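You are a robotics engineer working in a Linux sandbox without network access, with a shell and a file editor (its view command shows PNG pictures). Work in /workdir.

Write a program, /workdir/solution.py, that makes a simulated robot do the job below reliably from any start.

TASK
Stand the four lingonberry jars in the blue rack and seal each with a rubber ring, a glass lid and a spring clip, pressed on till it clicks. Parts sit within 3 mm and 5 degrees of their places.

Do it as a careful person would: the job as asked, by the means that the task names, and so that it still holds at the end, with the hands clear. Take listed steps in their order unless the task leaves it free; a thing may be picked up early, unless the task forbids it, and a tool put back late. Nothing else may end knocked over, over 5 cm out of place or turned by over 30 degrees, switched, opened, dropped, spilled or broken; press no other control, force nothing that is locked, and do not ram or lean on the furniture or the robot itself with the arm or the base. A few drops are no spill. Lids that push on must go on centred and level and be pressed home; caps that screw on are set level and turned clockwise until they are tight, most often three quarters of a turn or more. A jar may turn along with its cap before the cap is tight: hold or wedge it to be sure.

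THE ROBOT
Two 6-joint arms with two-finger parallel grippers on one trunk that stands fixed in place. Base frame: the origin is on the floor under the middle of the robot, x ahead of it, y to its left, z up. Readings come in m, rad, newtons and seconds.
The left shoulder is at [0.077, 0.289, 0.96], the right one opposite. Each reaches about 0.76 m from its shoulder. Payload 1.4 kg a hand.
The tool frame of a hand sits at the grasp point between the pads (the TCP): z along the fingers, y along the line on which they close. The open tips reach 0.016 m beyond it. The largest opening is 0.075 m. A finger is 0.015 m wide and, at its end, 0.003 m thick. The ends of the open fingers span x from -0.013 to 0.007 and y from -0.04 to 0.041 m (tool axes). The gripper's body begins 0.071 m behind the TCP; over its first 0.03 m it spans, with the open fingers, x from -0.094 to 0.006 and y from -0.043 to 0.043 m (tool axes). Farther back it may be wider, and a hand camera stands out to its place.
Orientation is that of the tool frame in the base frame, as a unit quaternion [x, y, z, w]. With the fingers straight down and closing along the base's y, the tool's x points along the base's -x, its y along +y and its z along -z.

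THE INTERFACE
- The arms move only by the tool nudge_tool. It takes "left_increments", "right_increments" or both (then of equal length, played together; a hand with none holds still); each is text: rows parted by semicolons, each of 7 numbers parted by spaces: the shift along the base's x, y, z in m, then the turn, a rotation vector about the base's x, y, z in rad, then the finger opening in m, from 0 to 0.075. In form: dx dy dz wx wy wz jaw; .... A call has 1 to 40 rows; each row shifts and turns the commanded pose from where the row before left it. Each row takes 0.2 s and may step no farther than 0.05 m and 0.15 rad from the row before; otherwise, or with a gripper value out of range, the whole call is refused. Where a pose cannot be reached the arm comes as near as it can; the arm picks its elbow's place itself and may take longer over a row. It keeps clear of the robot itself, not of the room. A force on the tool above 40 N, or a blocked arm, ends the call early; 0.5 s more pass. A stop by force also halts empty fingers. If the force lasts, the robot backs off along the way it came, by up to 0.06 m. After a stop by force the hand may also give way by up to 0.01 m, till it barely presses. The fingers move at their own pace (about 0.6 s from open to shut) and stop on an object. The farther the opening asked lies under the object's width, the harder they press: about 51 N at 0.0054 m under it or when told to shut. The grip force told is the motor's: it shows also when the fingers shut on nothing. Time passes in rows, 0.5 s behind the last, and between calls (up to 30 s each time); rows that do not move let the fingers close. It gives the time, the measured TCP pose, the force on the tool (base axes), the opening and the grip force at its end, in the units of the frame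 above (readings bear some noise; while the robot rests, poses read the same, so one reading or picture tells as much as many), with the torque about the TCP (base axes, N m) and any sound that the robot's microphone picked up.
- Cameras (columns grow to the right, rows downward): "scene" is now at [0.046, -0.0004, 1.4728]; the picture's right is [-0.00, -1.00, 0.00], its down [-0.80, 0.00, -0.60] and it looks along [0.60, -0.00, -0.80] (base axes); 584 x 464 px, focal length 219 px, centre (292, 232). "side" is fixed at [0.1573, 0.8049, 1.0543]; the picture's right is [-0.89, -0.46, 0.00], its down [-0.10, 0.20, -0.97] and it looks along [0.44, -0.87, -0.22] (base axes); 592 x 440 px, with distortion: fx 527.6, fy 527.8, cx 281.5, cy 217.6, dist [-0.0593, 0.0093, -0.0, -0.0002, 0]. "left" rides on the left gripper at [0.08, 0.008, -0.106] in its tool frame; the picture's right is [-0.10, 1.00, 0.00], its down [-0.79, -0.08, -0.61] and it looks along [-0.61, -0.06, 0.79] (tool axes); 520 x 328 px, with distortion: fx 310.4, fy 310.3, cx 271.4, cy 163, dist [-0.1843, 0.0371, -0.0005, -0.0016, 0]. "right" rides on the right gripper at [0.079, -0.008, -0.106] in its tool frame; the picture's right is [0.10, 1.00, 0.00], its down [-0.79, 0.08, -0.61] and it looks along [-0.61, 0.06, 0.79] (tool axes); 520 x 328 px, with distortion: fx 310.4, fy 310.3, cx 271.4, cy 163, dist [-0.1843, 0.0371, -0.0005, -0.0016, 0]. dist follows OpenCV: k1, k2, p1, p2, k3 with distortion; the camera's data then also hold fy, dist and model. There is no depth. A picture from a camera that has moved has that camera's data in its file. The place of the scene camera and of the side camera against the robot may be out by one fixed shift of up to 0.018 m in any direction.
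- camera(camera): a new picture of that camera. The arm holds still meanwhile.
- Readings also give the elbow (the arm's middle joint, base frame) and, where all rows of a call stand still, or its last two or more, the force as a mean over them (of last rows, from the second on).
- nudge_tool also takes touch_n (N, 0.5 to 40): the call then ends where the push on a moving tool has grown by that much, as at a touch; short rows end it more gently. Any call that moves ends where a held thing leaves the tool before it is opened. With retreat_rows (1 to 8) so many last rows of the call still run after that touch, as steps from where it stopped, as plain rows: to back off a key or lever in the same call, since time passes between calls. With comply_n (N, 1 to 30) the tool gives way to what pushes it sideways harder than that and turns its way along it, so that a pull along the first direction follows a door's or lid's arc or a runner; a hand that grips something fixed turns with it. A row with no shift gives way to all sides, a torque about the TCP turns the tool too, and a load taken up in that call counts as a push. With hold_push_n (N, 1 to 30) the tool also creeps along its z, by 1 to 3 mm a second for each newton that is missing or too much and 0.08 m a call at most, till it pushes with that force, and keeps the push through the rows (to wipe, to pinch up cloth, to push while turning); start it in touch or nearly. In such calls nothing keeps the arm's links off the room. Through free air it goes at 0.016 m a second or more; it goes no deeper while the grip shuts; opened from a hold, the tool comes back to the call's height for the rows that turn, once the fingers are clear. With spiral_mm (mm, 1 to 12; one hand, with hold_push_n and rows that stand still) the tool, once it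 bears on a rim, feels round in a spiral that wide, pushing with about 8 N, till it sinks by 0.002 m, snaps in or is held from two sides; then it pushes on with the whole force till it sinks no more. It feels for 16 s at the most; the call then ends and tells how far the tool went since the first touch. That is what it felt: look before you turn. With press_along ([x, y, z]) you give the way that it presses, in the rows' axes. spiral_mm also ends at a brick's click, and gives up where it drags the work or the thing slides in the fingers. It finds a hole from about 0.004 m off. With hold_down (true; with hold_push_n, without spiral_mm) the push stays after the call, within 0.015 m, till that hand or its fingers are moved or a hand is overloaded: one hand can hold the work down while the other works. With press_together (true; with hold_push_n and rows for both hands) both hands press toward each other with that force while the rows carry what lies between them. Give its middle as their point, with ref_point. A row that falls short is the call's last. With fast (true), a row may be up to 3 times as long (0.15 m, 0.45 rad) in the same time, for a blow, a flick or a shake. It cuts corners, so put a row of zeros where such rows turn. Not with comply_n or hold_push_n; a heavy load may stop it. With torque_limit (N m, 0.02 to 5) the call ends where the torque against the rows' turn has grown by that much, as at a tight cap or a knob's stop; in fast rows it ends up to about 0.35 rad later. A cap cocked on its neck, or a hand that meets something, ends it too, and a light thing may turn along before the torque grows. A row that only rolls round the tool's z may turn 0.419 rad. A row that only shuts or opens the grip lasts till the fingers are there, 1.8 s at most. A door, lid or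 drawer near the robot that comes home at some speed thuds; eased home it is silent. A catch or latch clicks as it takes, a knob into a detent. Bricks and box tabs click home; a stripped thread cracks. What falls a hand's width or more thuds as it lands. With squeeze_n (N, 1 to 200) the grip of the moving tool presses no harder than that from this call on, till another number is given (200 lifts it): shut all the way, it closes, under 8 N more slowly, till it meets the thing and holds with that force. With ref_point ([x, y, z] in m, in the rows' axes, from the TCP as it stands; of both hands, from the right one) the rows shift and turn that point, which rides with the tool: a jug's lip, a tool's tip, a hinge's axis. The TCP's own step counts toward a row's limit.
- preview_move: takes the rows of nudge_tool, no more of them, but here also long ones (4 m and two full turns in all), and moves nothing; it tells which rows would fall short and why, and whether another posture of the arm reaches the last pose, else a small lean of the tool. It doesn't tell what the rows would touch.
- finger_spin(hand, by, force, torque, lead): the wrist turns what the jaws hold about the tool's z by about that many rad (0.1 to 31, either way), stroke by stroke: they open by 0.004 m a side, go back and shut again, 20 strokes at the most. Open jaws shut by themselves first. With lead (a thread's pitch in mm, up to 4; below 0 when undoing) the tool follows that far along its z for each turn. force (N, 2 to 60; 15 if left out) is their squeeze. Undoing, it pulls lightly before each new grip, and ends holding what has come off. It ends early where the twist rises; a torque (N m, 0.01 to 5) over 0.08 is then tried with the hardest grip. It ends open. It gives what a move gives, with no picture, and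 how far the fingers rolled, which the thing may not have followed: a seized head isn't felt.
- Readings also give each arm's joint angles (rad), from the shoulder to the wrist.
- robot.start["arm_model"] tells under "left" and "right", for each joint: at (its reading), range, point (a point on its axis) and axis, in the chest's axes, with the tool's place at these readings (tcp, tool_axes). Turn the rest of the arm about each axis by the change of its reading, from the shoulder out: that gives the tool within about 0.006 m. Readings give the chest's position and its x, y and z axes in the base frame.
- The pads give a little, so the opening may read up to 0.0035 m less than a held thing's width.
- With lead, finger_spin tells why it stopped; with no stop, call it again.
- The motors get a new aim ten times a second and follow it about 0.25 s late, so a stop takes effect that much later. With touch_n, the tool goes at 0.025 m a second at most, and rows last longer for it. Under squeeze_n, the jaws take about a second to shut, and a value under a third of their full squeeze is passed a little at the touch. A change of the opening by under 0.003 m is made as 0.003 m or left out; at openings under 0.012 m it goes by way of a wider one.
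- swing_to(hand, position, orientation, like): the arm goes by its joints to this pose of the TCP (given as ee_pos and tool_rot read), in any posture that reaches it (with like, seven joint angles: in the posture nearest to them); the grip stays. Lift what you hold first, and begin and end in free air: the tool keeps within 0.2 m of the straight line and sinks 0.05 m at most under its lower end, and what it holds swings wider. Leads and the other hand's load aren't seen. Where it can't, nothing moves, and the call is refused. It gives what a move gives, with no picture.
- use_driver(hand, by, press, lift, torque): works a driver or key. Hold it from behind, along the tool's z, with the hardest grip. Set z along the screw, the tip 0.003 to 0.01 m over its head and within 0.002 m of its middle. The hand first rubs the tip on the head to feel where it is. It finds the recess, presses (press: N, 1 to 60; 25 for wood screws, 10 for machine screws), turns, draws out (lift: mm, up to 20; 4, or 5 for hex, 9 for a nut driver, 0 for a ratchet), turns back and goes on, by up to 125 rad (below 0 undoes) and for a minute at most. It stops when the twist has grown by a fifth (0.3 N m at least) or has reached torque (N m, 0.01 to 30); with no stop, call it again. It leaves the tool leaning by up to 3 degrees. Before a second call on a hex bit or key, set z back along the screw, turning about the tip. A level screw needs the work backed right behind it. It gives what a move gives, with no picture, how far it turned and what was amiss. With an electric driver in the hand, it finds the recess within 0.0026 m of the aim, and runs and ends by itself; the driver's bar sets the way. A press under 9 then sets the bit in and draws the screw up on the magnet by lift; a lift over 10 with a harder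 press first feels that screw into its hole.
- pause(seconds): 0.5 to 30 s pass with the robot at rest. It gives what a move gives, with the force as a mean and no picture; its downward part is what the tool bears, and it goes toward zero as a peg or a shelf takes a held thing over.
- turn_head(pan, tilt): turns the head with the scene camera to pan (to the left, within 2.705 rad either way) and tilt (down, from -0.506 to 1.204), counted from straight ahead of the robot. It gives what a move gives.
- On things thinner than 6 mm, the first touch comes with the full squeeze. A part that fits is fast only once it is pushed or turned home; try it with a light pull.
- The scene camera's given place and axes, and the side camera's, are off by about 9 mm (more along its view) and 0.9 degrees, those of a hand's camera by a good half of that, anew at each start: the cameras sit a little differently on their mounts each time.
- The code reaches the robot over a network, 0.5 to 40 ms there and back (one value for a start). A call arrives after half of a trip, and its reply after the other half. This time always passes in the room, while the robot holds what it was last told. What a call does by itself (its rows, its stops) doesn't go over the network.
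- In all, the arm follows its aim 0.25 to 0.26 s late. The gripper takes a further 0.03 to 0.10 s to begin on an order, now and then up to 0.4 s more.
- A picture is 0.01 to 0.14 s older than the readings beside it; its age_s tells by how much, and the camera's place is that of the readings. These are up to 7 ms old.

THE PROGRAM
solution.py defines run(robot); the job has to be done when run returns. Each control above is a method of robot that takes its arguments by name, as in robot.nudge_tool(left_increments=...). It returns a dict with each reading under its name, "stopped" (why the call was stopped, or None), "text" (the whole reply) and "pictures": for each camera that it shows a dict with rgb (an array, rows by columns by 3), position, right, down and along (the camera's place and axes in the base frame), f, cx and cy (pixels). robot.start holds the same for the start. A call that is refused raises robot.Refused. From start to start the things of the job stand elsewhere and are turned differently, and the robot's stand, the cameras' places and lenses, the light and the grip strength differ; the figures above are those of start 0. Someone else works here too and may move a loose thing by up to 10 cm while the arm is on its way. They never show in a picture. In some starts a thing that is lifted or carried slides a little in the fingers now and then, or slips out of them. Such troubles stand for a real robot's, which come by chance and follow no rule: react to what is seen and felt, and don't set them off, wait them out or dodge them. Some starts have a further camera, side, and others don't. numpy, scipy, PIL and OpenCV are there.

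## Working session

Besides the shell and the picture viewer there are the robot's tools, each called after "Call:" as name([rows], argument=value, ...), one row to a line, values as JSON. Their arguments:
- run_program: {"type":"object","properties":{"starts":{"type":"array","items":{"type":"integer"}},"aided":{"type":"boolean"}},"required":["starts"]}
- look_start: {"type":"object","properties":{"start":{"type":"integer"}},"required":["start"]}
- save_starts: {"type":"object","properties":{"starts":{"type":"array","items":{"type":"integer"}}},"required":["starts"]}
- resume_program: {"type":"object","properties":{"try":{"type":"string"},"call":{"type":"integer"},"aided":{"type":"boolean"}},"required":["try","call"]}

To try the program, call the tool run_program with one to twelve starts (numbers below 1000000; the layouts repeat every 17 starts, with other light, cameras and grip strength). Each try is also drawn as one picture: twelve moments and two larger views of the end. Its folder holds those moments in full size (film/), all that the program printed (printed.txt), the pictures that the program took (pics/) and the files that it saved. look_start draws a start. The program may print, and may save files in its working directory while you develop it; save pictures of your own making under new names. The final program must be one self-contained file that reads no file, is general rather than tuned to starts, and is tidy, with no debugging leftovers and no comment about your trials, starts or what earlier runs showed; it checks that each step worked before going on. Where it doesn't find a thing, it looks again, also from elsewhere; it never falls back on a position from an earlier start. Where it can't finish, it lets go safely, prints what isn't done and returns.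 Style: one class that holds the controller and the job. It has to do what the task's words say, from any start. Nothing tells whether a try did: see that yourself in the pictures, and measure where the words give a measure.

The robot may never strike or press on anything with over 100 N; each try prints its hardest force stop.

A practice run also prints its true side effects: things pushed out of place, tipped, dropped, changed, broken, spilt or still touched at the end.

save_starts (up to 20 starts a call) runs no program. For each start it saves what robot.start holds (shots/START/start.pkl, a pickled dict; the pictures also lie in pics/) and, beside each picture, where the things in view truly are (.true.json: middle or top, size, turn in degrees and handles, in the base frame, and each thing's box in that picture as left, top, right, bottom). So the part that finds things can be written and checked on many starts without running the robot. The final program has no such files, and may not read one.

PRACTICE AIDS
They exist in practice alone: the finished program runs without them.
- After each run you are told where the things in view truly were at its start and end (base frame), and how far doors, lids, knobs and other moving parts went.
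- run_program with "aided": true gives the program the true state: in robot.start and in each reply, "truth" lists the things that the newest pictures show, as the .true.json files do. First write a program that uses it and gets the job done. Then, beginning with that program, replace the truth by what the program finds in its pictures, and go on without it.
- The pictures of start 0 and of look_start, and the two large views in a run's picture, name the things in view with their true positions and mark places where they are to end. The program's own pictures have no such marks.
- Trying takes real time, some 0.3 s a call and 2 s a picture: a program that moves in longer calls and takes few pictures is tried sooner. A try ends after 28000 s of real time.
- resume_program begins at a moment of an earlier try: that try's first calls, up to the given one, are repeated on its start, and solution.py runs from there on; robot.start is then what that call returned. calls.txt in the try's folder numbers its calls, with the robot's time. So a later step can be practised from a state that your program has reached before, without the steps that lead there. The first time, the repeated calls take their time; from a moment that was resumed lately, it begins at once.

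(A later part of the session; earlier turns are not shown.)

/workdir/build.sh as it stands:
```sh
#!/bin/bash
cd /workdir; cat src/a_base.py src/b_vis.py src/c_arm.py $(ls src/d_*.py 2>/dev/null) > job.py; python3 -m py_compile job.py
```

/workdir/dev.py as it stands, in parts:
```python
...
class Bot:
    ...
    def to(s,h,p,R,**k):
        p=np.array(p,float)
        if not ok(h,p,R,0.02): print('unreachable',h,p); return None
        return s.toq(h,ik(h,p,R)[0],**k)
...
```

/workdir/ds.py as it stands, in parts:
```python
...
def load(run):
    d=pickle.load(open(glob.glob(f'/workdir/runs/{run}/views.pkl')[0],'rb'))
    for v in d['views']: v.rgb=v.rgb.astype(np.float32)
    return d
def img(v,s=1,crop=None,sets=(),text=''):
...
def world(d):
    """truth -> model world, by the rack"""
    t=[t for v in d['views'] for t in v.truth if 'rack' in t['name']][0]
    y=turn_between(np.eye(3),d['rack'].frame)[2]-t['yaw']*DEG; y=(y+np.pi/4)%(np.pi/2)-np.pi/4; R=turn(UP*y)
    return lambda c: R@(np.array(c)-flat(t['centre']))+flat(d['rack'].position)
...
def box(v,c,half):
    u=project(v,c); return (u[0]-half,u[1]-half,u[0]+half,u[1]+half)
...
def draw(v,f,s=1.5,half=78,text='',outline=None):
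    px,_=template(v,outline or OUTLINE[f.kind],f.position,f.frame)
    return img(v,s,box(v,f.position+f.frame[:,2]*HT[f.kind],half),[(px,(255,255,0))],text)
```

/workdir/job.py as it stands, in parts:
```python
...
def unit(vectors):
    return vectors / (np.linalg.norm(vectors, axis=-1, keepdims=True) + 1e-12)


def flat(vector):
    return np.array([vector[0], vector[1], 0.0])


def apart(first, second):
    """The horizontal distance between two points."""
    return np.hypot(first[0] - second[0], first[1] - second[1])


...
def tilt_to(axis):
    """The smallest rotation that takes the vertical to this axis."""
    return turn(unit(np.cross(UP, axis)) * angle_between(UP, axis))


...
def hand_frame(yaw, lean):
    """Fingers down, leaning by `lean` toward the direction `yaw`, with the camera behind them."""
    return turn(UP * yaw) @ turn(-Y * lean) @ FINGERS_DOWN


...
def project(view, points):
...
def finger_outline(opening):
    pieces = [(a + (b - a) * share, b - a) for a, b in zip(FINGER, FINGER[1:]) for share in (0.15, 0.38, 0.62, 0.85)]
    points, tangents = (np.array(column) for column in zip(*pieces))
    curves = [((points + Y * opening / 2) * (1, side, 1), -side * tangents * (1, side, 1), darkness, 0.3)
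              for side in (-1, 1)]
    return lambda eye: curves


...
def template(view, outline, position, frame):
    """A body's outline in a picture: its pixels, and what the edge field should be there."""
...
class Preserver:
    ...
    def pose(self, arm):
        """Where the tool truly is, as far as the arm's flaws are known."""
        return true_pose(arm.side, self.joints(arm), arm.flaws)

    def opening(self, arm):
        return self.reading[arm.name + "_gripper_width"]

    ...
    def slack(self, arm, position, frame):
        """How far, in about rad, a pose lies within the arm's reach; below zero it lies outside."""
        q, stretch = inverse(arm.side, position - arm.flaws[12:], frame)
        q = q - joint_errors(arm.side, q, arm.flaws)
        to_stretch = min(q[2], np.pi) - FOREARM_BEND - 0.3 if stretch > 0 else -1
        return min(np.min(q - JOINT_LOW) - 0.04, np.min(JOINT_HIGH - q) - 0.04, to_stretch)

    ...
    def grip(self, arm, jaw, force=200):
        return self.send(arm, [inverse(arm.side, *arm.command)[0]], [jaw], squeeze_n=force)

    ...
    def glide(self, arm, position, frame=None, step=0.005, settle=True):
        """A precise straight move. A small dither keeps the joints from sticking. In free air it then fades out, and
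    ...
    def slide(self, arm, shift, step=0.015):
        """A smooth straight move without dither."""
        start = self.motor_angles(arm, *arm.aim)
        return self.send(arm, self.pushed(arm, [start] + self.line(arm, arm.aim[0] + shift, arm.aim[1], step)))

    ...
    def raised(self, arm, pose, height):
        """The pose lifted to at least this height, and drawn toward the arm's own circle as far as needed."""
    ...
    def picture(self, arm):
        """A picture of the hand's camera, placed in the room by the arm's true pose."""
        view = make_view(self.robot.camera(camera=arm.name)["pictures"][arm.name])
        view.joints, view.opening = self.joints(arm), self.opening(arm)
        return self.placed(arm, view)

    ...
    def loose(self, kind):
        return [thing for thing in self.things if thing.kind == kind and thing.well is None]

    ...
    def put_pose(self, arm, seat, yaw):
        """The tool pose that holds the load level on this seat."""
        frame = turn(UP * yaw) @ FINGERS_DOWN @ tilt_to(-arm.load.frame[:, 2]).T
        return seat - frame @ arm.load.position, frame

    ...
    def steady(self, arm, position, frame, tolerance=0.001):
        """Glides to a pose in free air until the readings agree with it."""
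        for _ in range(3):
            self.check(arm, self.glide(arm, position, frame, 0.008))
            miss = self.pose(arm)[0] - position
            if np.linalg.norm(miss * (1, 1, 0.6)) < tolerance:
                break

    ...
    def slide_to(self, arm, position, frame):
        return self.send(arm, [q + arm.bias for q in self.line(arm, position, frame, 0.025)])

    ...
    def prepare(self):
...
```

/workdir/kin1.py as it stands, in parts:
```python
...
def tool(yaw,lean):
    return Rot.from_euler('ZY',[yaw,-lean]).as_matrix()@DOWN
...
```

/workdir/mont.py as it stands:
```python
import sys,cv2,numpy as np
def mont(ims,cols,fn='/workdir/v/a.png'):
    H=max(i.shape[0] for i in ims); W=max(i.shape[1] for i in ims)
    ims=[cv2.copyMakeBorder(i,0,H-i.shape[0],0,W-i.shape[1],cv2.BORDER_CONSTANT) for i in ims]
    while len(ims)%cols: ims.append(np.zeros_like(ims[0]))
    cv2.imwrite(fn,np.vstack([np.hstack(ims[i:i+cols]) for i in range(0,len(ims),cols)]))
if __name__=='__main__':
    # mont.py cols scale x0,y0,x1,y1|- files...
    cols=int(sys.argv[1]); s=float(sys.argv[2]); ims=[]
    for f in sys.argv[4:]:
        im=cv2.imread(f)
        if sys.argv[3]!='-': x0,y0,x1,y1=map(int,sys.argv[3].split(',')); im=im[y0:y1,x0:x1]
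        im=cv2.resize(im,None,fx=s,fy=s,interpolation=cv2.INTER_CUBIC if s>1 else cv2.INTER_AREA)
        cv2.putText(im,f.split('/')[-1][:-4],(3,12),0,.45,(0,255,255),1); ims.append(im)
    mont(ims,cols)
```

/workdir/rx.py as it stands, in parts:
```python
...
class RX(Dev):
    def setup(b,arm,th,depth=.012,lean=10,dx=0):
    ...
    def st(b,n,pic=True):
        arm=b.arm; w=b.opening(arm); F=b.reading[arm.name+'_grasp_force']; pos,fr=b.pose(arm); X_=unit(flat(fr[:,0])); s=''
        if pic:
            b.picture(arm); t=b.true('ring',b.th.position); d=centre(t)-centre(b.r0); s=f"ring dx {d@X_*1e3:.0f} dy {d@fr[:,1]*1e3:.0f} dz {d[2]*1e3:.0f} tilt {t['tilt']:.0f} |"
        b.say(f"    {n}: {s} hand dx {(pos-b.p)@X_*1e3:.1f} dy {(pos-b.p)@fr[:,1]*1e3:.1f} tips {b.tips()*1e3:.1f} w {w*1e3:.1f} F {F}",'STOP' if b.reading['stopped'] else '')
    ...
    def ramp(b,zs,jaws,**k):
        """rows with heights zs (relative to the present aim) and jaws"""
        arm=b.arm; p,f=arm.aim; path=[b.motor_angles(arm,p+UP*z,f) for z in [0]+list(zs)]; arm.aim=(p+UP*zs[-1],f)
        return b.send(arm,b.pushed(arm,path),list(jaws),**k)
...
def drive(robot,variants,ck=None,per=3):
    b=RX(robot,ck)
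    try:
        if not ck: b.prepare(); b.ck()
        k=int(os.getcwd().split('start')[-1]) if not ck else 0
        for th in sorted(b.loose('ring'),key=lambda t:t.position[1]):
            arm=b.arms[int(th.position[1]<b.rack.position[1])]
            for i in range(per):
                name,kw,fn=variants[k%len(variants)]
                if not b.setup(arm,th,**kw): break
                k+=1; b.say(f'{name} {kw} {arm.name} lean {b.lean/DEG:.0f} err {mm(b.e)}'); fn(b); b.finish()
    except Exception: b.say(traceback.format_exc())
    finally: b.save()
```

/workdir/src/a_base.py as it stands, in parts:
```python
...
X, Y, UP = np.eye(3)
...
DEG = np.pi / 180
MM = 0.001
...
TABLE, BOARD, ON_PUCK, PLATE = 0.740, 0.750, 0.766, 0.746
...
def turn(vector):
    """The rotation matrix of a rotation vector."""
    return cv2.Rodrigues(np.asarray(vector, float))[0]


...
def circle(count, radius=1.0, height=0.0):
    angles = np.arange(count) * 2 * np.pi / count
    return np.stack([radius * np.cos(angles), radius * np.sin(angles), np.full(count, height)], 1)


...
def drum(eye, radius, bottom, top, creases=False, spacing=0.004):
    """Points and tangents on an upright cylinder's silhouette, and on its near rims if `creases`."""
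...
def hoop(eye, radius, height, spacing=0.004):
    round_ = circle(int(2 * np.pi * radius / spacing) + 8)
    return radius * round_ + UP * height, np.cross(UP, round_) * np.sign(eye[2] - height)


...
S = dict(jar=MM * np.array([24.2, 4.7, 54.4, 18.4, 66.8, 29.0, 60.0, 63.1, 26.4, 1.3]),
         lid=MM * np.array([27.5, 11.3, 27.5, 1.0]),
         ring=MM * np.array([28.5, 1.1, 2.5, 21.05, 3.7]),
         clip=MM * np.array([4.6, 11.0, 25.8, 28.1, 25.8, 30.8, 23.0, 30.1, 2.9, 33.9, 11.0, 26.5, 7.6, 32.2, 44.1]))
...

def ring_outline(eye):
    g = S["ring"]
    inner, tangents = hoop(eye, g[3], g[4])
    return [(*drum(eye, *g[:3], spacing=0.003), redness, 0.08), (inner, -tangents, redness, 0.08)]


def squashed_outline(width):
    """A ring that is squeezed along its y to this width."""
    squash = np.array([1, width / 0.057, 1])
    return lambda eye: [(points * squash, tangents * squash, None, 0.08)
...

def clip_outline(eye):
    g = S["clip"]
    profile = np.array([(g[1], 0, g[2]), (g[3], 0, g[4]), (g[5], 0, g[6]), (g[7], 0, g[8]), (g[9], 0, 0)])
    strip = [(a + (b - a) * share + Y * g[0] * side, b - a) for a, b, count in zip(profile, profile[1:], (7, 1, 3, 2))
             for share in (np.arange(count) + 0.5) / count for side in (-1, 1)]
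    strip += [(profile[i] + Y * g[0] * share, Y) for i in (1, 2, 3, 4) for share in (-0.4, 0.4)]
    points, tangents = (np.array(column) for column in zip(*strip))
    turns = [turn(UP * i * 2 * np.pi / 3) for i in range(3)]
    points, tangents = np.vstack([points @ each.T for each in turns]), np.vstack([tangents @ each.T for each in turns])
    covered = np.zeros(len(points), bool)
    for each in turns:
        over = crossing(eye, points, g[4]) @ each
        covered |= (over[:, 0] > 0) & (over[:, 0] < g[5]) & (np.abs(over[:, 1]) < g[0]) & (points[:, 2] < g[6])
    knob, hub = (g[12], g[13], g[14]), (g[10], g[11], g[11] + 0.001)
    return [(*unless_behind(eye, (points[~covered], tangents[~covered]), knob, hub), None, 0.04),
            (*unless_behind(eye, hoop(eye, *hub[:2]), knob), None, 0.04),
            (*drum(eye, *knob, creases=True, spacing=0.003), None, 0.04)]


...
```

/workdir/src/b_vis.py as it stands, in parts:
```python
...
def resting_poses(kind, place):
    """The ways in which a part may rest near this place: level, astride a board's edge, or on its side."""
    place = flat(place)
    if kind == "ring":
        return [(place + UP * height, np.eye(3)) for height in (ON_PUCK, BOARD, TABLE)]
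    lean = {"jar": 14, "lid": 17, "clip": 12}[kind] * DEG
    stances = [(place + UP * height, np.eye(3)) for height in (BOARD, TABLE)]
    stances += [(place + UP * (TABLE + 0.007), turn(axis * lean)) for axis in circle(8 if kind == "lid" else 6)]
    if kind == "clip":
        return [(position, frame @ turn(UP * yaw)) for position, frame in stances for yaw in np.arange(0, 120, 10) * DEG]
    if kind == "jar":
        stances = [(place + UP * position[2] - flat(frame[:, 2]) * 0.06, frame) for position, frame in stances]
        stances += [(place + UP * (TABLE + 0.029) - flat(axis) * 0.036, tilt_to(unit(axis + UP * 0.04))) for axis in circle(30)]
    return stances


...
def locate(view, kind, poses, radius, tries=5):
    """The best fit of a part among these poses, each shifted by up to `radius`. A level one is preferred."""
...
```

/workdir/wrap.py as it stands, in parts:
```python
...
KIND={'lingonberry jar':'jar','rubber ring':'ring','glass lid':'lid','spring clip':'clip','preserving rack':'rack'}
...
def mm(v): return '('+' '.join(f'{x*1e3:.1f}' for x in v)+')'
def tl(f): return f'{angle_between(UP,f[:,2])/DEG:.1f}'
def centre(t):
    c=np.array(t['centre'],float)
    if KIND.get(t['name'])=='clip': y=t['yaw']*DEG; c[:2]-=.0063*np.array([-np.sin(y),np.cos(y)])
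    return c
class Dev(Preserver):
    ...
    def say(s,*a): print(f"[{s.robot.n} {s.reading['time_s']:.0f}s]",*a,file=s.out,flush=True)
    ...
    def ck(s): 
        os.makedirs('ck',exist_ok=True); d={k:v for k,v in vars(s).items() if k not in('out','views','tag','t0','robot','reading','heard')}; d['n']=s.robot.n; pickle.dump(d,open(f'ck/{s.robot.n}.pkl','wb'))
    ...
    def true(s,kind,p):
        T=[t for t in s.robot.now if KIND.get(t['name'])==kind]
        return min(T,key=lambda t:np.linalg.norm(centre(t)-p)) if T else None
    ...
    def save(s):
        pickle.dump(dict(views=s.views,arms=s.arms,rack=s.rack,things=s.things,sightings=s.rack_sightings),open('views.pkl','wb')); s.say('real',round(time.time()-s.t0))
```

```bash
cd /workdir
cat ds.py; python3 - <<'E'
from ds import *
from wrap import centre,KIND
L=[]
for r in ['040_start1','040_start2','039_start0']:
    d=load(r)
    for v in d['views']:
        T=[t for t in v.truth if KIND.get(t['name'])=='ring']
        if not T or v.tag!='held': continue
        t=min(T,key=lambda t:np.linalg.norm(np.array(t['centre'])-v.tool[0]))
        if t['tilt']>12 and t['centre'][2]<.772: L.append((r,v,t))
print([(r,v.call,t['tilt']) for r,v,t in L])
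mont([img(v,1.3,text=f'{v.call} {t["tilt"]}')[20:330,140:560] for r,v,t in L[:9]],3)
E
```

```text
import sys,glob; sys.path.insert(0,'/workdir')
from wrap import *
from mont import mont
def load(run):
    d=pickle.load(open(glob.glob(f'/workdir/runs/{run}/views.pkl')[0],'rb'))
    for v in d['views']: v.rgb=v.rgb.astype(np.float32)
    return d
def img(v,s=1,crop=None,sets=(),text=''):
    im=cv2.resize(v.rgb[...,::-1].astype(np.uint8),None,fx=s,fy=s,interpolation=cv2.INTER_CUBIC if s>1 else cv2.INTER_AREA)
    for uv,col in sets:
        for p in uv:
            if np.all(np.abs(p)<3000): cv2.circle(im,(int(round((p[0]+.5)*s-.5)),int(round((p[1]+.5)*s-.5))),1 if s>=3 else 0,col,-1)
    if crop is not None:
        x0,y0,x1,y1=[int(c*s) for c in crop]; im=cv2.copyMakeBorder(im,2000,2000,2000,2000,0)[y0+2000:y1+2000,x0+2000:x1+2000].copy()
    if text: cv2.putText(im,text,(3,12),0,.42,(0,0,0),3); cv2.putText(im,text,(3,12),0,.42,(0,255,255),1)
    return im
RUNS=['031_start2','031_start5']+[f'033_start{s}' for s in(4,7,9,13,14,16)]
def world(d):
    """truth -> model world, by the rack"""
    t=[t for v in d['views'] for t in v.truth if 'rack' in t['name']][0]
    y=turn_between(np.eye(3),d['rack'].frame)[2]-t['yaw']*DEG; y=(y+np.pi/4)%(np.pi/2)-np.pi/4; R=turn(UP*y)
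    return lambda c: R@(np.array(c)-flat(t['centre']))+flat(d['rack'].position)
def closeups(kind):
    for r in RUNS:
        d=load(r); W=world(d)
        for v in d['views']:
            if isinstance(v.tag,dict) and KIND[v.tag['name']]==kind: yield r,v,v.tag,W(v.tag['centre'])
def box(v,c,half):
    u=project(v,c); return (u[0]-half,u[1]-half,u[0]+half,u[1]+half)
def rect(v,o,ex,ey,half=.05,s=8):
    a=np.arange(-half*1000*s,half*1000*s)/s/1000; P=o+a[None,:,None]*ex-a[:,None,None]*ey
    im=cv2.remap(v.rgb,project(v,P).astype(np.float32),None,cv2.INTER_CUBIC); im=np.clip(im/np.percentile(im,97),0,1)**.9*255; im=im[...,::-1].astype(np.uint8).copy(); n=len(a)
    for k in range(-int(half*100),int(half*100)+1):
        u=int(n/2+k*10*s); cv2.line(im,(u,0),(u,8),(0,0,0)); cv2.line(im,(0,u),(8,u),(0,0,0)); cv2.putText(im,str(k*10),(u-8,20),0,.35,(0,0,0)); cv2.putText(im,str(-k*10),(10,u+4),0,.35,(0,0,0))
        for j in range(-int(half*100),int(half*100)+1): cv2.circle(im,(u,int(n/2+j*10*s)),1,(255,255,0),-1)
    return im
HT={'jar':.0365,'ring':.0015,'lid':.0065,'clip':.0225}
def draw(v,f,s=1.5,half=78,text='',outline=None):
    px,_=template(v,outline or OUTLINE[f.kind],f.position,f.frame)
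    return img(v,s,box(v,f.position+f.frame[:,2]*HT[f.kind],half),[(px,(255,255,0))],text)
[('040_start1', 67, 31), ('040_start1', 104, 33), ('040_start1', 117, 14), ('040_start1', 130, 23), ('040_start1', 165, 33), ('040_start2', 198, 32), ('040_start2', 211, 32), ('039_start0', 80, 33), ('039_start0', 119, 20), ('039_start0', 131, 32), ('039_start0', 146, 27)]
```

View /workdir/v/a.png

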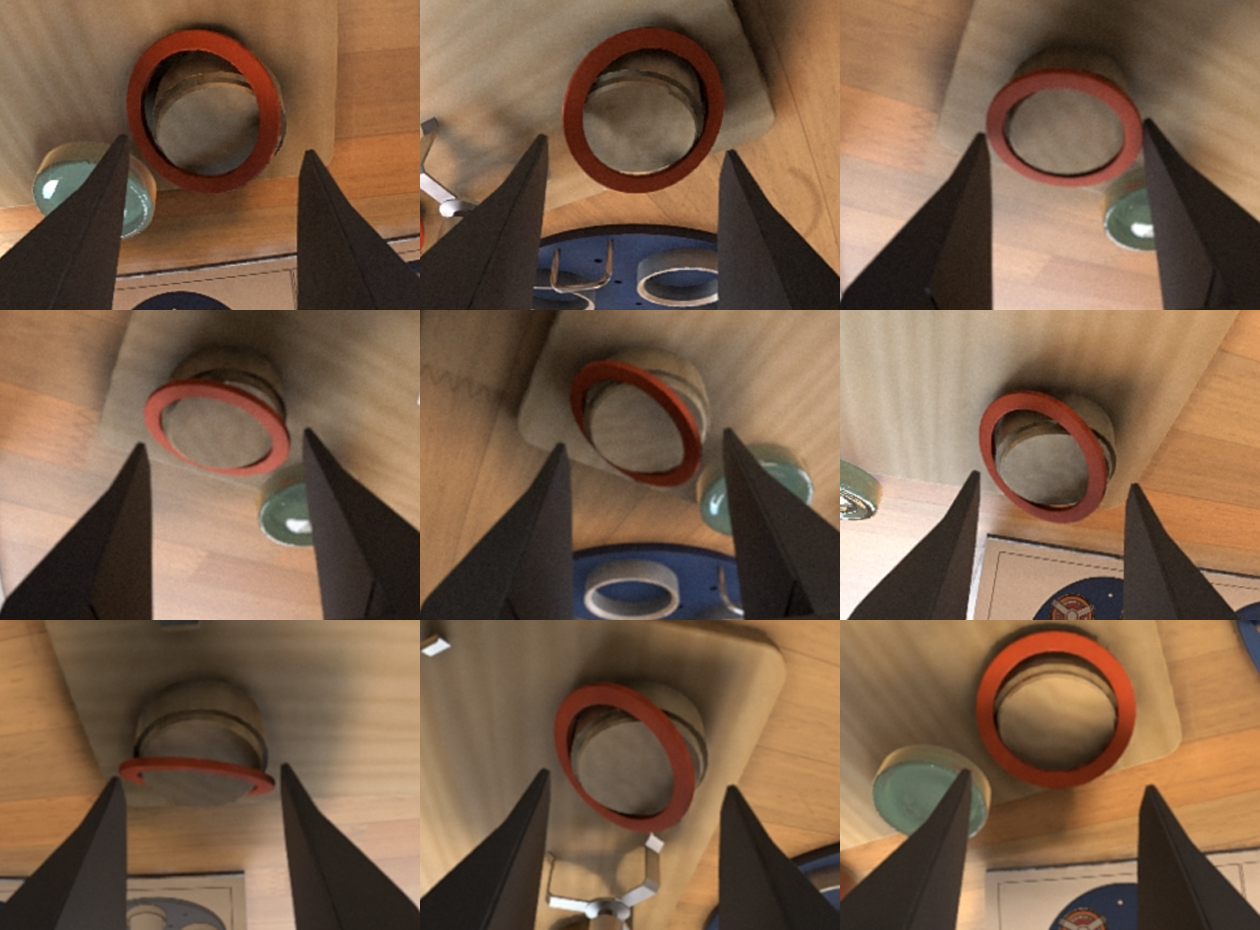

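```bash
cd /workdir && python3 - <<'E'
import re
p='src/a_base.py'; s=open(p).read()
old=s[s.index('def ring_outline(eye):'):s.index('def clip_outline(eye):')]
new='''def ring_outline(eye):
    """The outside, and the near edge of the hole: a peg or a jar's neck may hide the far one."""
    g = S["ring"]
    inner, tangents = hoop(eye, g[3], g[2] if eye[2] > 0 else g[1], 0.003)
    near = (inner - eye)[:, :2] * inner[:, :2] @ (1, 1) < 0.2 * g[3] * np.hypot(*eye[:2])
    return [(*drum(eye, *g[:3], spacing=0.003), redness, 0.08), (inner[near], -tangents[near], redness, 0.08)]


'''
s=s.replace(old,new).replace('ring=MM * np.array([28.5, 1.1, 2.5, 21.05, 3.7])','ring=MM * np.array([28.5, 0.6, 2.6, 22.6])')
open(p,'w').write(s)
p='src/b_vis.py'; s=open(p).read()
s=s.replace('''        return [(place + UP * height, np.eye(3)) for height in (ON_PUCK, BOARD, TABLE)]
''','''        return ([(place + UP * height, np.eye(3)) for height in (ON_PUCK, BOARD, TABLE)]
                + [(place + UP * ON_PUCK, turn(axis * tilt * DEG)) for tilt in (14, 30) for axis in circle(tilt // 2)])
''')
open(p,'w').write(s)
E
./build.sh; cat > t7.py <<'E'
from ds import *
L=[]
for r in ['040_start1','040_start2','039_start0','038_start0','037_start0']:
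    try: d=load(r)
    except Exception: continue
    W=world(d)
    for v in d['views']:
        T=[t for t in v.truth if KIND.get(t['name'])=='ring']
        if not T or v.tag not in('held','take'): continue
        t=min(T,key=lambda t:np.linalg.norm(np.array(t['centre'])-v.tool[0]))
        if t['centre'][2]<.7705 and v.tool[0][2]>.782 and np.linalg.norm(np.array(t['centre'])-v.tool[0])<.09: L.append((r,v,t,W(t['centre'])))
ims=[]
for r,v,t,c in L:
    f=locate(v,'ring',resting_poses('ring',c),.02); m=f.position+f.frame[:,2]*.0015
    print(r[:3],v.call,v.tag,'tilt',t['tilt'],tl(f.frame),f'dir {np.arctan2(f.frame[1,2],f.frame[0,2])/DEG:.0f}',mm(m-c),f'{f.score:.2f}')
    if t['tilt']>5: ims.append(draw(v,f,1.5,85,f"{v.call} {t['tilt']} {tl(f.frame)}"))
mont(ims,5)
E
python3 t7.py
```

```text
040 50 take tilt 0 0.2 dir 25 (-0.6 2.4 -0.7) 0.92
040 67 held tilt 31 30.7 dir -143 (-0.2 1.7 -1.6) 0.95
040 72 take tilt 0 0.9 dir -14 (-0.6 -3.2 -0.3) 0.89
040 104 held tilt 33 32.3 dir -160 (-1.0 -3.0 -0.6) 0.98
040 110 take tilt 0 1.8 dir -13 (-2.2 0.3 -0.5) 0.91
040 117 held tilt 14 8.7 dir -41 (-3.4 0.5 -2.6) 0.92
040 130 held tilt 23 22.5 dir -24 (-3.2 -0.3 -0.4) 0.96
040 135 take tilt 0 1.5 dir -95 (-2.5 2.5 0.0) 0.93
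040 165 held tilt 33 33.5 dir -142 (-3.2 2.4 -0.8) 0.91
040 50 take tilt 0 0.9 dir -8 (-5.1 -0.4 0.2) 0.93
040 109 held tilt 0 0.5 dir 170 (-3.8 0.0 -0.1) 0.91
040 120 held tilt 0 1.7 dir 63 (-3.8 -0.4 0.8) 0.87
040 126 take tilt 0 0.7 dir -54 (-3.1 0.0 0.4) 0.91
040 167 held tilt 0 0.6 dir -173 (-2.4 1.6 -0.6) 0.95
040 198 held tilt 32 31.9 dir -98 (-2.2 1.6 1.2) 0.95
040 204 take tilt 0 0.6 dir -148 (-2.2 4.5 1.5) 0.96
040 211 held tilt 32 30.6 dir -19 (-1.1 5.4 0.4) 0.66
040 216 take tilt 0 0.9 dir -62 (-3.4 3.7 0.9) 0.93
040 225 held tilt 0 0.7 dir -100 (-2.7 4.5 1.2) 0.93
039 50 take tilt 0 0.9 dir -18 (-3.7 -0.3 -0.3) 0.93
039 80 held tilt 33 32.6 dir -86 (-3.9 -0.9 -1.0) 0.97
039 85 take tilt 0 1.1 dir -92 (-2.3 -2.7 1.1) 0.94
039 90 held tilt 8 10.6 dir 148 (-0.8 -3.0 -1.0) 0.98
039 119 held tilt 20 17.1 dir 170 (-3.1 -0.9 0.5) 0.99
039 125 take tilt 0 0.9 dir -18 (-1.9 1.7 0.4) 0.94
039 131 held tilt 32 31.3 dir -31 (0.6 1.6 -0.6) 0.82
039 136 take tilt 0 0.9 dir 5 (-0.8 0.8 -1.6) 0.93
039 146 held tilt 27 27.1 dir 156 (-0.0 0.8 -1.2) 0.95
038 50 take tilt 0 1.1 dir -17 (-4.0 -0.8 -0.7) 0.93
038 58 held tilt 6 6.4 dir 40 (-4.6 -0.7 -0.7) 0.94
038 63 take tilt 6 6.1 dir 36 (-4.4 -1.2 -1.1) 0.95
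038 66 take tilt 0 1.1 dir -112 (-3.0 -1.7 -0.0) 0.95
038 72 held tilt 1 1.2 dir 100 (-2.4 -2.6 -0.9) 0.92
038 74 held tilt 0 0.4 dir -54 (-2.5 -2.5 0.9) 0.94
038 76 held tilt 0 0.6 dir -34 (-2.7 -2.3 1.4) 0.94
038 78 held tilt 0 0.9 dir -62 (-2.4 -2.3 1.3) 0.96
038 80 held tilt 0 1.1 dir -39 (-2.2 -2.4 1.3) 0.94
038 85 take tilt 0 1.2 dir -82 (-2.5 -1.7 1.0) 0.95
038 94 held tilt 6 5.5 dir 61 (-1.7 -2.7 -0.3) 0.93
038 99 take tilt 5 4.4 dir 47 (-2.6 -1.2 -0.1) 0.96
038 103 take tilt 0 0.9 dir -21 (-2.1 1.4 -0.8) 0.94
038 112 held tilt 0 0.7 dir -9 (-1.7 0.2 0.1) 0.90
038 117 take tilt 0 0.8 dir 7 (-2.0 2.2 -0.8) 0.94
038 125 held tilt 0 0.7 dir -16 (-1.4 0.9 -0.1) 0.93
038 130 take tilt 0 0.9 dir -22 (-2.2 1.9 -0.6) 0.95
038 144 held tilt 8 6.9 dir -72 (-0.1 1.5 -1.7) 0.92
038 149 take tilt 0 0.9 dir -49 (-1.1 0.4 -1.4) 0.92
038 156 held tilt 10 8.7 dir 131 (-0.7 0.2 -1.3) 0.96
038 161 take tilt 10 9.4 dir 127 (-1.2 1.0 -1.5) 0.98
037 50 take tilt 0 1.1 dir -14 (-4.5 -0.5 -0.1) 0.94
037 58 held tilt 0 0.2 dir -93 (-4.0 -1.3 0.1) 0.92
037 63 take tilt 0 0.9 dir 2 (-3.9 -1.0 -0.2) 0.94
037 76 take tilt 0 1.7 dir -16 (-4.4 -1.4 0.2) 0.93
037 89 take tilt 0 1.9 dir -90 (-3.4 -2.8 1.0) 0.96
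037 97 held tilt 17 16.5 dir 24 (-3.8 -2.5 -0.1) 0.92
037 102 take tilt 17 15.8 dir 25 (-3.2 -2.7 0.0) 0.98
037 106 take tilt 0 0.9 dir -0 (-2.0 2.0 -0.5) 0.94
037 114 held tilt 12 11.5 dir 42 (-1.2 1.3 -1.4) 0.92
037 119 take tilt 12 11.8 dir 40 (-2.3 1.8 -1.1) 0.97
037 122 take tilt 0 0.8 dir -7 (-1.4 1.6 -1.0) 0.90
037 128 held tilt 0 0.1 dir -107 (-0.2 0.3 -1.4) 0.89
037 130 held tilt 0 0.3 dir -0 (-0.2 0.5 -1.3) 0.88
037 135 take tilt 0 1.2 dir -18 (-0.7 0.3 -0.7) 0.97
037 143 held tilt 2 1.8 dir 70 (0.1 -0.5 -2.0) 0.84
037 148 take tilt 0 1.0 dir 14 (-0.3 0.8 -1.0) 0.93
```

View /workdir/v/a.png

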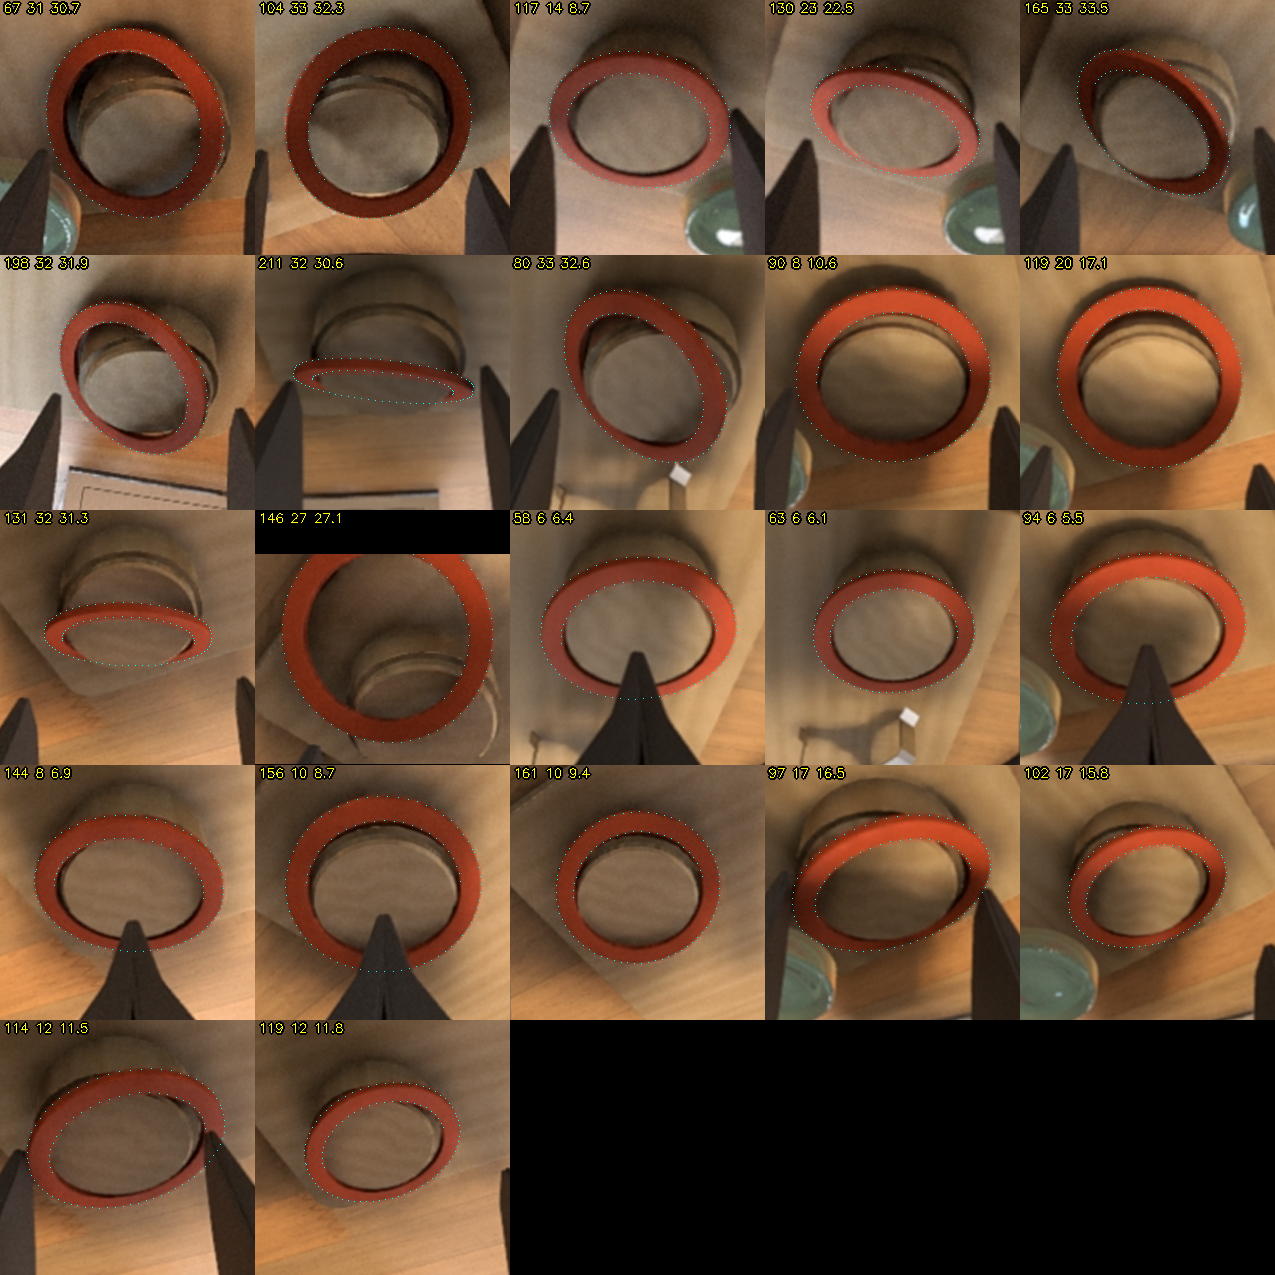

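```bash
cd /workdir && cat > solution.py <<'E'
import os; os.environ['OMP_NUM_THREADS']=os.environ['OPENBLAS_NUM_THREADS']='1'
import sys; sys.path.insert(0,'/workdir')
from rx import *
WALL=.0257
def run(robot):
    b=RX(robot)
    try:
        b.prepare(); b.ck(); k=int(os.getcwd().split('start')[-1])
        for th in sorted(b.loose('ring'),key=lambda t:t.position[1]):
            arm=b.arms[int(th.position[1]<b.rack.position[1])]
            if not b.setup(arm,th,depth=.012): continue
            b.say('RING',arm.name,f'lean {b.lean/DEG:.0f}'); home=th.position.copy(); yaw0=np.arctan2(-b.f[1,0],-b.f[0,0]); seated=True
            def look():
                arm.jaw=OPEN; p=b.raised(arm,(b.p-b.f[:,2]*.055,b.f),0); b.slide_to(arm,*p); b.glide(arm,*p); v=b.picture(arm)
                f=locate(v,'ring',resting_poses('ring',home),.02); t=b.true('ring',home); return f,t
            for i in range(4):
                k+=1; s=''
                if seated:
                    if i: b.glide(arm,b.p-b.f[:,2]*.02); b.glide(arm,b.p,settle=False)
                    j=.0568
                    for _ in range(4):
                        b.grip(arm,j+.0035); b.grip(arm,j); F=b.reading[arm.name+'_grasp_force']; s+=f'{F:.1f}/'
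                        if .7<F<6.5: break
                        if F<30: j+=.0002*np.sign(F-3)
                    goal=b.p[2]+.021; b.ramp(np.arange(2,12.1,2)*.001,[j]*6)
                    d=goal-b.arm.aim[0][2]; n=int(d/.003)+1; b.ramp(np.arange(1,n+1)*d/n,[j]*n)
                    b.slide(arm,b.f[:,1]*.009*(-1)**k,.003); b.grip(arm,.068); b.slide(arm,UP*.015)
                    f,t=look(); s+=f" -> tilt {t['tilt']} off {mm(b.f[:,:2].T@flat(centre(t)-centre(b.r0)))}"
                    if t['tilt']<3: b.say(s); continue
                axis=f.frame[:,2]; high=-unit(flat(axis)); yaw=np.arctan2(high[1],high[0])+np.pi/2; yaw=yaw0+(yaw-yaw0+np.pi/2)%np.pi-np.pi/2
                yaw=yaw0+np.clip(yaw-yaw0,-.7,.7)*.6
                share=(0,.5,1)[k%3]; hand=hand_frame(yaw,b.lean); side=np.sign(hand[:,1]@high)
                T=tilt_to(unit(UP*(1-share)+axis*share)); fr=T@hand
                point=f.position+tilt_to(axis)@hand[:,1]*side*WALL
                p=point+T[:,2]*(-.003+np.max((PAD-FINGER[5:7])@hand[2]))-fr@PAD
                if b.slack(arm,p-fr[:,2]*.02,fr)<0: b.say(s,'unreachable'); break
                arm.jaw=.02; b.slide_to(arm,p-fr[:,2]*.035,fr); b.steady(arm,p-fr[:,2]*.018,fr,.002); b.glide(arm,p,settle=False); e=b.pose(arm)[0]-p
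                b.grip(arm,0,200 if k%2 else 20); w=b.opening(arm); pos,fr=b.pose(arm); lp,lf=(f.position-pos)@fr,fr.T@f.frame
                b.slide(arm,UP*.035,.012); b.glide(arm,arm.aim[0]); v=b.picture(arm); pos,fr=b.pose(arm); t=b.true('ring',home)
                poses=[(pos+fr@(lp+0)-UP*dz,fr@turn(X*r)@lf) for r in np.arange(-30,31,10)*DEG for dz in (0,)]
                g=locate(v,'ring',poses,.02); gp,gf=(g.position-pos)@fr,fr.T@g.frame
                def ang(F): return f'p{np.arctan2(-F[0,2],-F[2,2])/DEG:.0f} r{np.arcsin(F[1,2])/DEG*side:.0f}'
                b.say(s,f"| share {share} e{mm(e)} w{w*1e3:.1f}>{b.opening(arm)*1e3:.1f} before {mm(lp)} {ang(lf)} after {mm(gp)} {ang(gf)} sc {g.score:.2f} z {t['centre'][2]}")
                if b.opening(arm)>.002 and t['centre'][2]>.78:
                    arm.load=Record(thing=th,position=gp,frame=gf); p,fr=b.put_pose(arm,flat(home)+UP*.7705,yaw0); arm.load=None
                    tips=p[2]+np.min(FINGER[5:7]@fr[2]); p=p+UP*max(.7705-tips,0)
                    if b.slack(arm,p+UP*.012,fr)<0: b.say('put unreachable'); break
                    b.slide_to(arm,p+UP*.02,fr); b.steady(arm,p+UP*.01,fr,.0007); b.glide(arm,p+UP*.002); e=b.pose(arm)[0]-p
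                    b.grip(arm,.016); b.slide(arm,UP*.02); s=f'   put e{mm(e)}'
                else: b.grip(arm,.02); s='   none'
                f,t=look(); b.say(s,f"-> tilt {t['tilt']} off {mm(centre(t)-centre(b.r0))}"); seated=t['tilt']<3
                if apart(centre(t),centre(b.r0))>.03: break
    except Exception: b.say(traceback.format_exc())
    finally: b.save()
E
```

```text
(no output)
```

Call:
run_program(starts=[2], aided=true)

```text
start 2: the program ran to its end; ended at 435 s after 280 calls; force stops 0; side effects: none; picture: runs/041_start2/film.png
truly, at the start (base frame, m): preserving rack middle [0.43, 0.096, 0.759], turned -98.0 degrees; lingonberry jar middle [0.557, 0.508, 0.786], turned -81.0 degrees; rubber ring middle [0.553, 0.289, 0.767], turned -93.0 degrees; glass lid middle [0.539, 0.41, 0.756], turned 178.0 degrees; lingonberry jar middle [0.573, -0.301, 0.786], turned -111.0 degrees; rubber ring middle [0.56, -0.1, 0.767], turned -90.0 degrees; glass lid middle [0.619, -0.207, 0.753], turned 161.0 degrees; lingonberry jar middle [0.358, 0.506, 0.786], turned 0.0 degrees; rubber ring middle [0.383, 0.298, 0.767], turned -93.0 degrees; glass lid middle [0.479, 0.493, 0.756], turned -93.0 degrees; lingonberry jar middle [0.384, -0.411, 0.768], turned -173.0 degrees; rubber ring middle [0.39, -0.1, 0.767], turned -90.0 degrees; glass lid middle [0.475, -0.3, 0.756], turned -90.0 degrees; spring clip middle [0.474, 0.293, 0.772], turned -93.0 degrees; spring clip middle [0.439, -0.212, 0.772], turned 176.0 degrees; spring clip middle [0.354, 0.42, 0.77], turned -73.0 degrees
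truly, at the end (base frame, m): preserving rack middle [0.43, 0.096, 0.759], turned -98.0 degrees; lingonberry jar middle [0.557, 0.508, 0.786], turned -81.0 degrees; rubber ring middle [0.56, 0.283, 0.766], turned -103.0 degrees; glass lid middle [0.539, 0.41, 0.756], turned 178.0 degrees; lingonberry jar middle [0.572, -0.299, 0.786], turned -111.0 degrees; rubber ring middle [0.559, -0.096, 0.769], turned -86.0 degrees; glass lid middle [0.619, -0.206, 0.753], turned 158.0 degrees; lingonberry jar middle [0.358, 0.506, 0.786], turned 0.0 degrees; rubber ring middle [0.383, 0.299, 0.767], turned -105.0 degrees; glass lid middle [0.479, 0.493, 0.756], turned -93.0 degrees; lingonberry jar middle [0.384, -0.411, 0.768], turned -173.0 degrees; rubber ring middle [0.386, -0.099, 0.767], turned -121.0 degrees; glass lid middle [0.474, -0.298, 0.756], turned -89.0 degrees; spring clip middle [0.474, 0.293, 0.772], turned -93.0 degrees; spring clip middle [0.437, -0.21, 0.772], turned 176.0 degrees; spring clip middle [0.354, 0.42, 0.77], turned -73.0 degrees
```

```bash
cd /workdir && for d in $(ls -d runs/041*); do cut -d']' -f2- $d/out.txt | cut -c1-220; done
```

```text
 RING right lean 10
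 57.4/4.1/ -> tilt 7 off (-2.2 -0.2) | share 0 e(1.1 0.1 5.8) w5.0>5.0 before (5.7 -25.1 20.7) p17 r-3 after (6.7 -25.5 16.5) p18 r3 sc 0.93 z 0.802
    put e(-0.2 -0.0 1.6) -> tilt 0 off (0.0 -1.0 0.0)
 3.5/ -> tilt 31 off (1.3 9.1) | share 0.5 e(0.3 1.5 3.9) w6.1>6.1 before (7.6 25.4 24.2) p10 r-15 after (8.1 23.3 19.2) p15 r-12 sc 0.93 z 0.798
    put e(-0.4 -0.4 1.9) -> tilt 4 off (1.0 0.0 2.0)
  | share 1 e(0.1 1.5 5.5) w4.7>0.0 before (5.0 25.0 19.3) p10 r0 after (20.7 17.9 19.6) p18 r2 sc 0.54 z 0.769
    none -> tilt 4 off (0.0 1.0 2.0)
  | share 0 e(1.9 1.3 4.6) w0.0>0.0 before (8.0 25.5 19.1) p14 r-3 after (28.0 16.4 29.8) p15 r14 sc 0.44 z 0.767
    none -> tilt 0 off (-3.0 0.0 0.0)
 RING right lean 15
 1.9/ -> tilt 0 off (0.7 2.1)
 2.4/ -> tilt 9 off (-1.3 2.8) unreachable
 RING left lean 15
 14.7/3.1/ -> tilt 31 off (3.6 -10.1) | share 0 e(-1.0 0.4 3.4) w4.0>0.0 before (8.4 -21.9 32.3) p11 r-31 after (24.2 -25.0 50.8) p-2 r-25 sc 0.97 z 0.765
    none -> tilt 30 off (-12.0 -12.0 -2.0)
  | share 0.5 e(-2.8 0.8 1.4) w5.8>5.8 before (5.4 -25.7 23.8) p10 r-14 after (7.0 -23.8 20.1) p13 r-10 sc 0.92 z 0.797
    put e(1.1 -0.3 2.1) -> tilt 31 off (8.0 -6.0 -1.0)
  unreachable
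 RING left lean 10
 3.2/ -> tilt 0 off (0.0 0.0)
 2.2/ -> tilt 14 off (-1.0 -5.0) | share 0.5 e(0.8 -0.7 1.3) w6.5>6.5 before (4.4 -24.3 18.4) p11 r-7 after (6.2 -23.0 16.1) p14 r-11 sc 0.90 z 0.802
    put e(0.6 0.2 2.2) -> tilt 32 off (9.0 -2.0 -1.0)
  | share 1 e(2.7 -2.1 5.0) w0.0>0.0 before (4.9 -23.6 18.8) p11 r-1 after (-2.4 -34.7 42.7) p13 r2 sc 0.92 z 0.766
    none -> tilt 31 off (9.0 -1.0 -1.0)
  | share 0 e(1.0 0.6 1.3) w6.1>6.1 before (8.2 -24.3 22.2) p36 r-17 after (9.8 -24.5 23.6) p35 r-16 sc 0.80 z 0.8
    put e(0.8 0.4 2.5) -> tilt 0 off (0.0 1.0 0.0)
 real 582
```

```bash
cd /workdir && cat > t8.py <<'E'
from ds import *
d=load('041_start2'); ims=[]
for v in d['views']:
    if v.tag=='held' and v.opening<.01 and v.opening>.002:
        pos,fr=v.tool
        poses=[(pos+fr@np.array([.006,s*.025,.018]),fr@turn(X*r)@turn(-Y*.2)@FINGERS_DOWN) for r in np.arange(-30,31,10)*DEG for s in(-1,1)]
        g=locate(v,'ring',poses,.02); gp=(g.position-pos)@fr; print(v.call,v.arm,mm(gp),g.score,v.opening)
        px,_=template(v,OUTLINE['ring'],g.position,g.frame); fp=project(v,pos+np.vstack([c[0] for c in finger_outline(v.opening)(0)])@fr.T)
        ims.append(img(v,2,box(v,(g.position+pos+fr@PAD)/2,105),[(px,(255,255,0)),(fp,(0,255,255))],str(v.call)))
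mont(ims,3)
E
python3 t8.py
```

```text
71 right (6.7 -24.0 8.9) 0.6198371646917397 0.005
100 right (7.6 24.3 11.5) 0.6370309324291226 0.0061
198 left (7.3 -23.5 19.3) 0.911677769649043 0.0058
242 left (4.2 -24.5 11.5) 0.5878420710262942 0.0065
270 left (0.0 -36.6 16.6) 0.3209222616964452 0.0061
```

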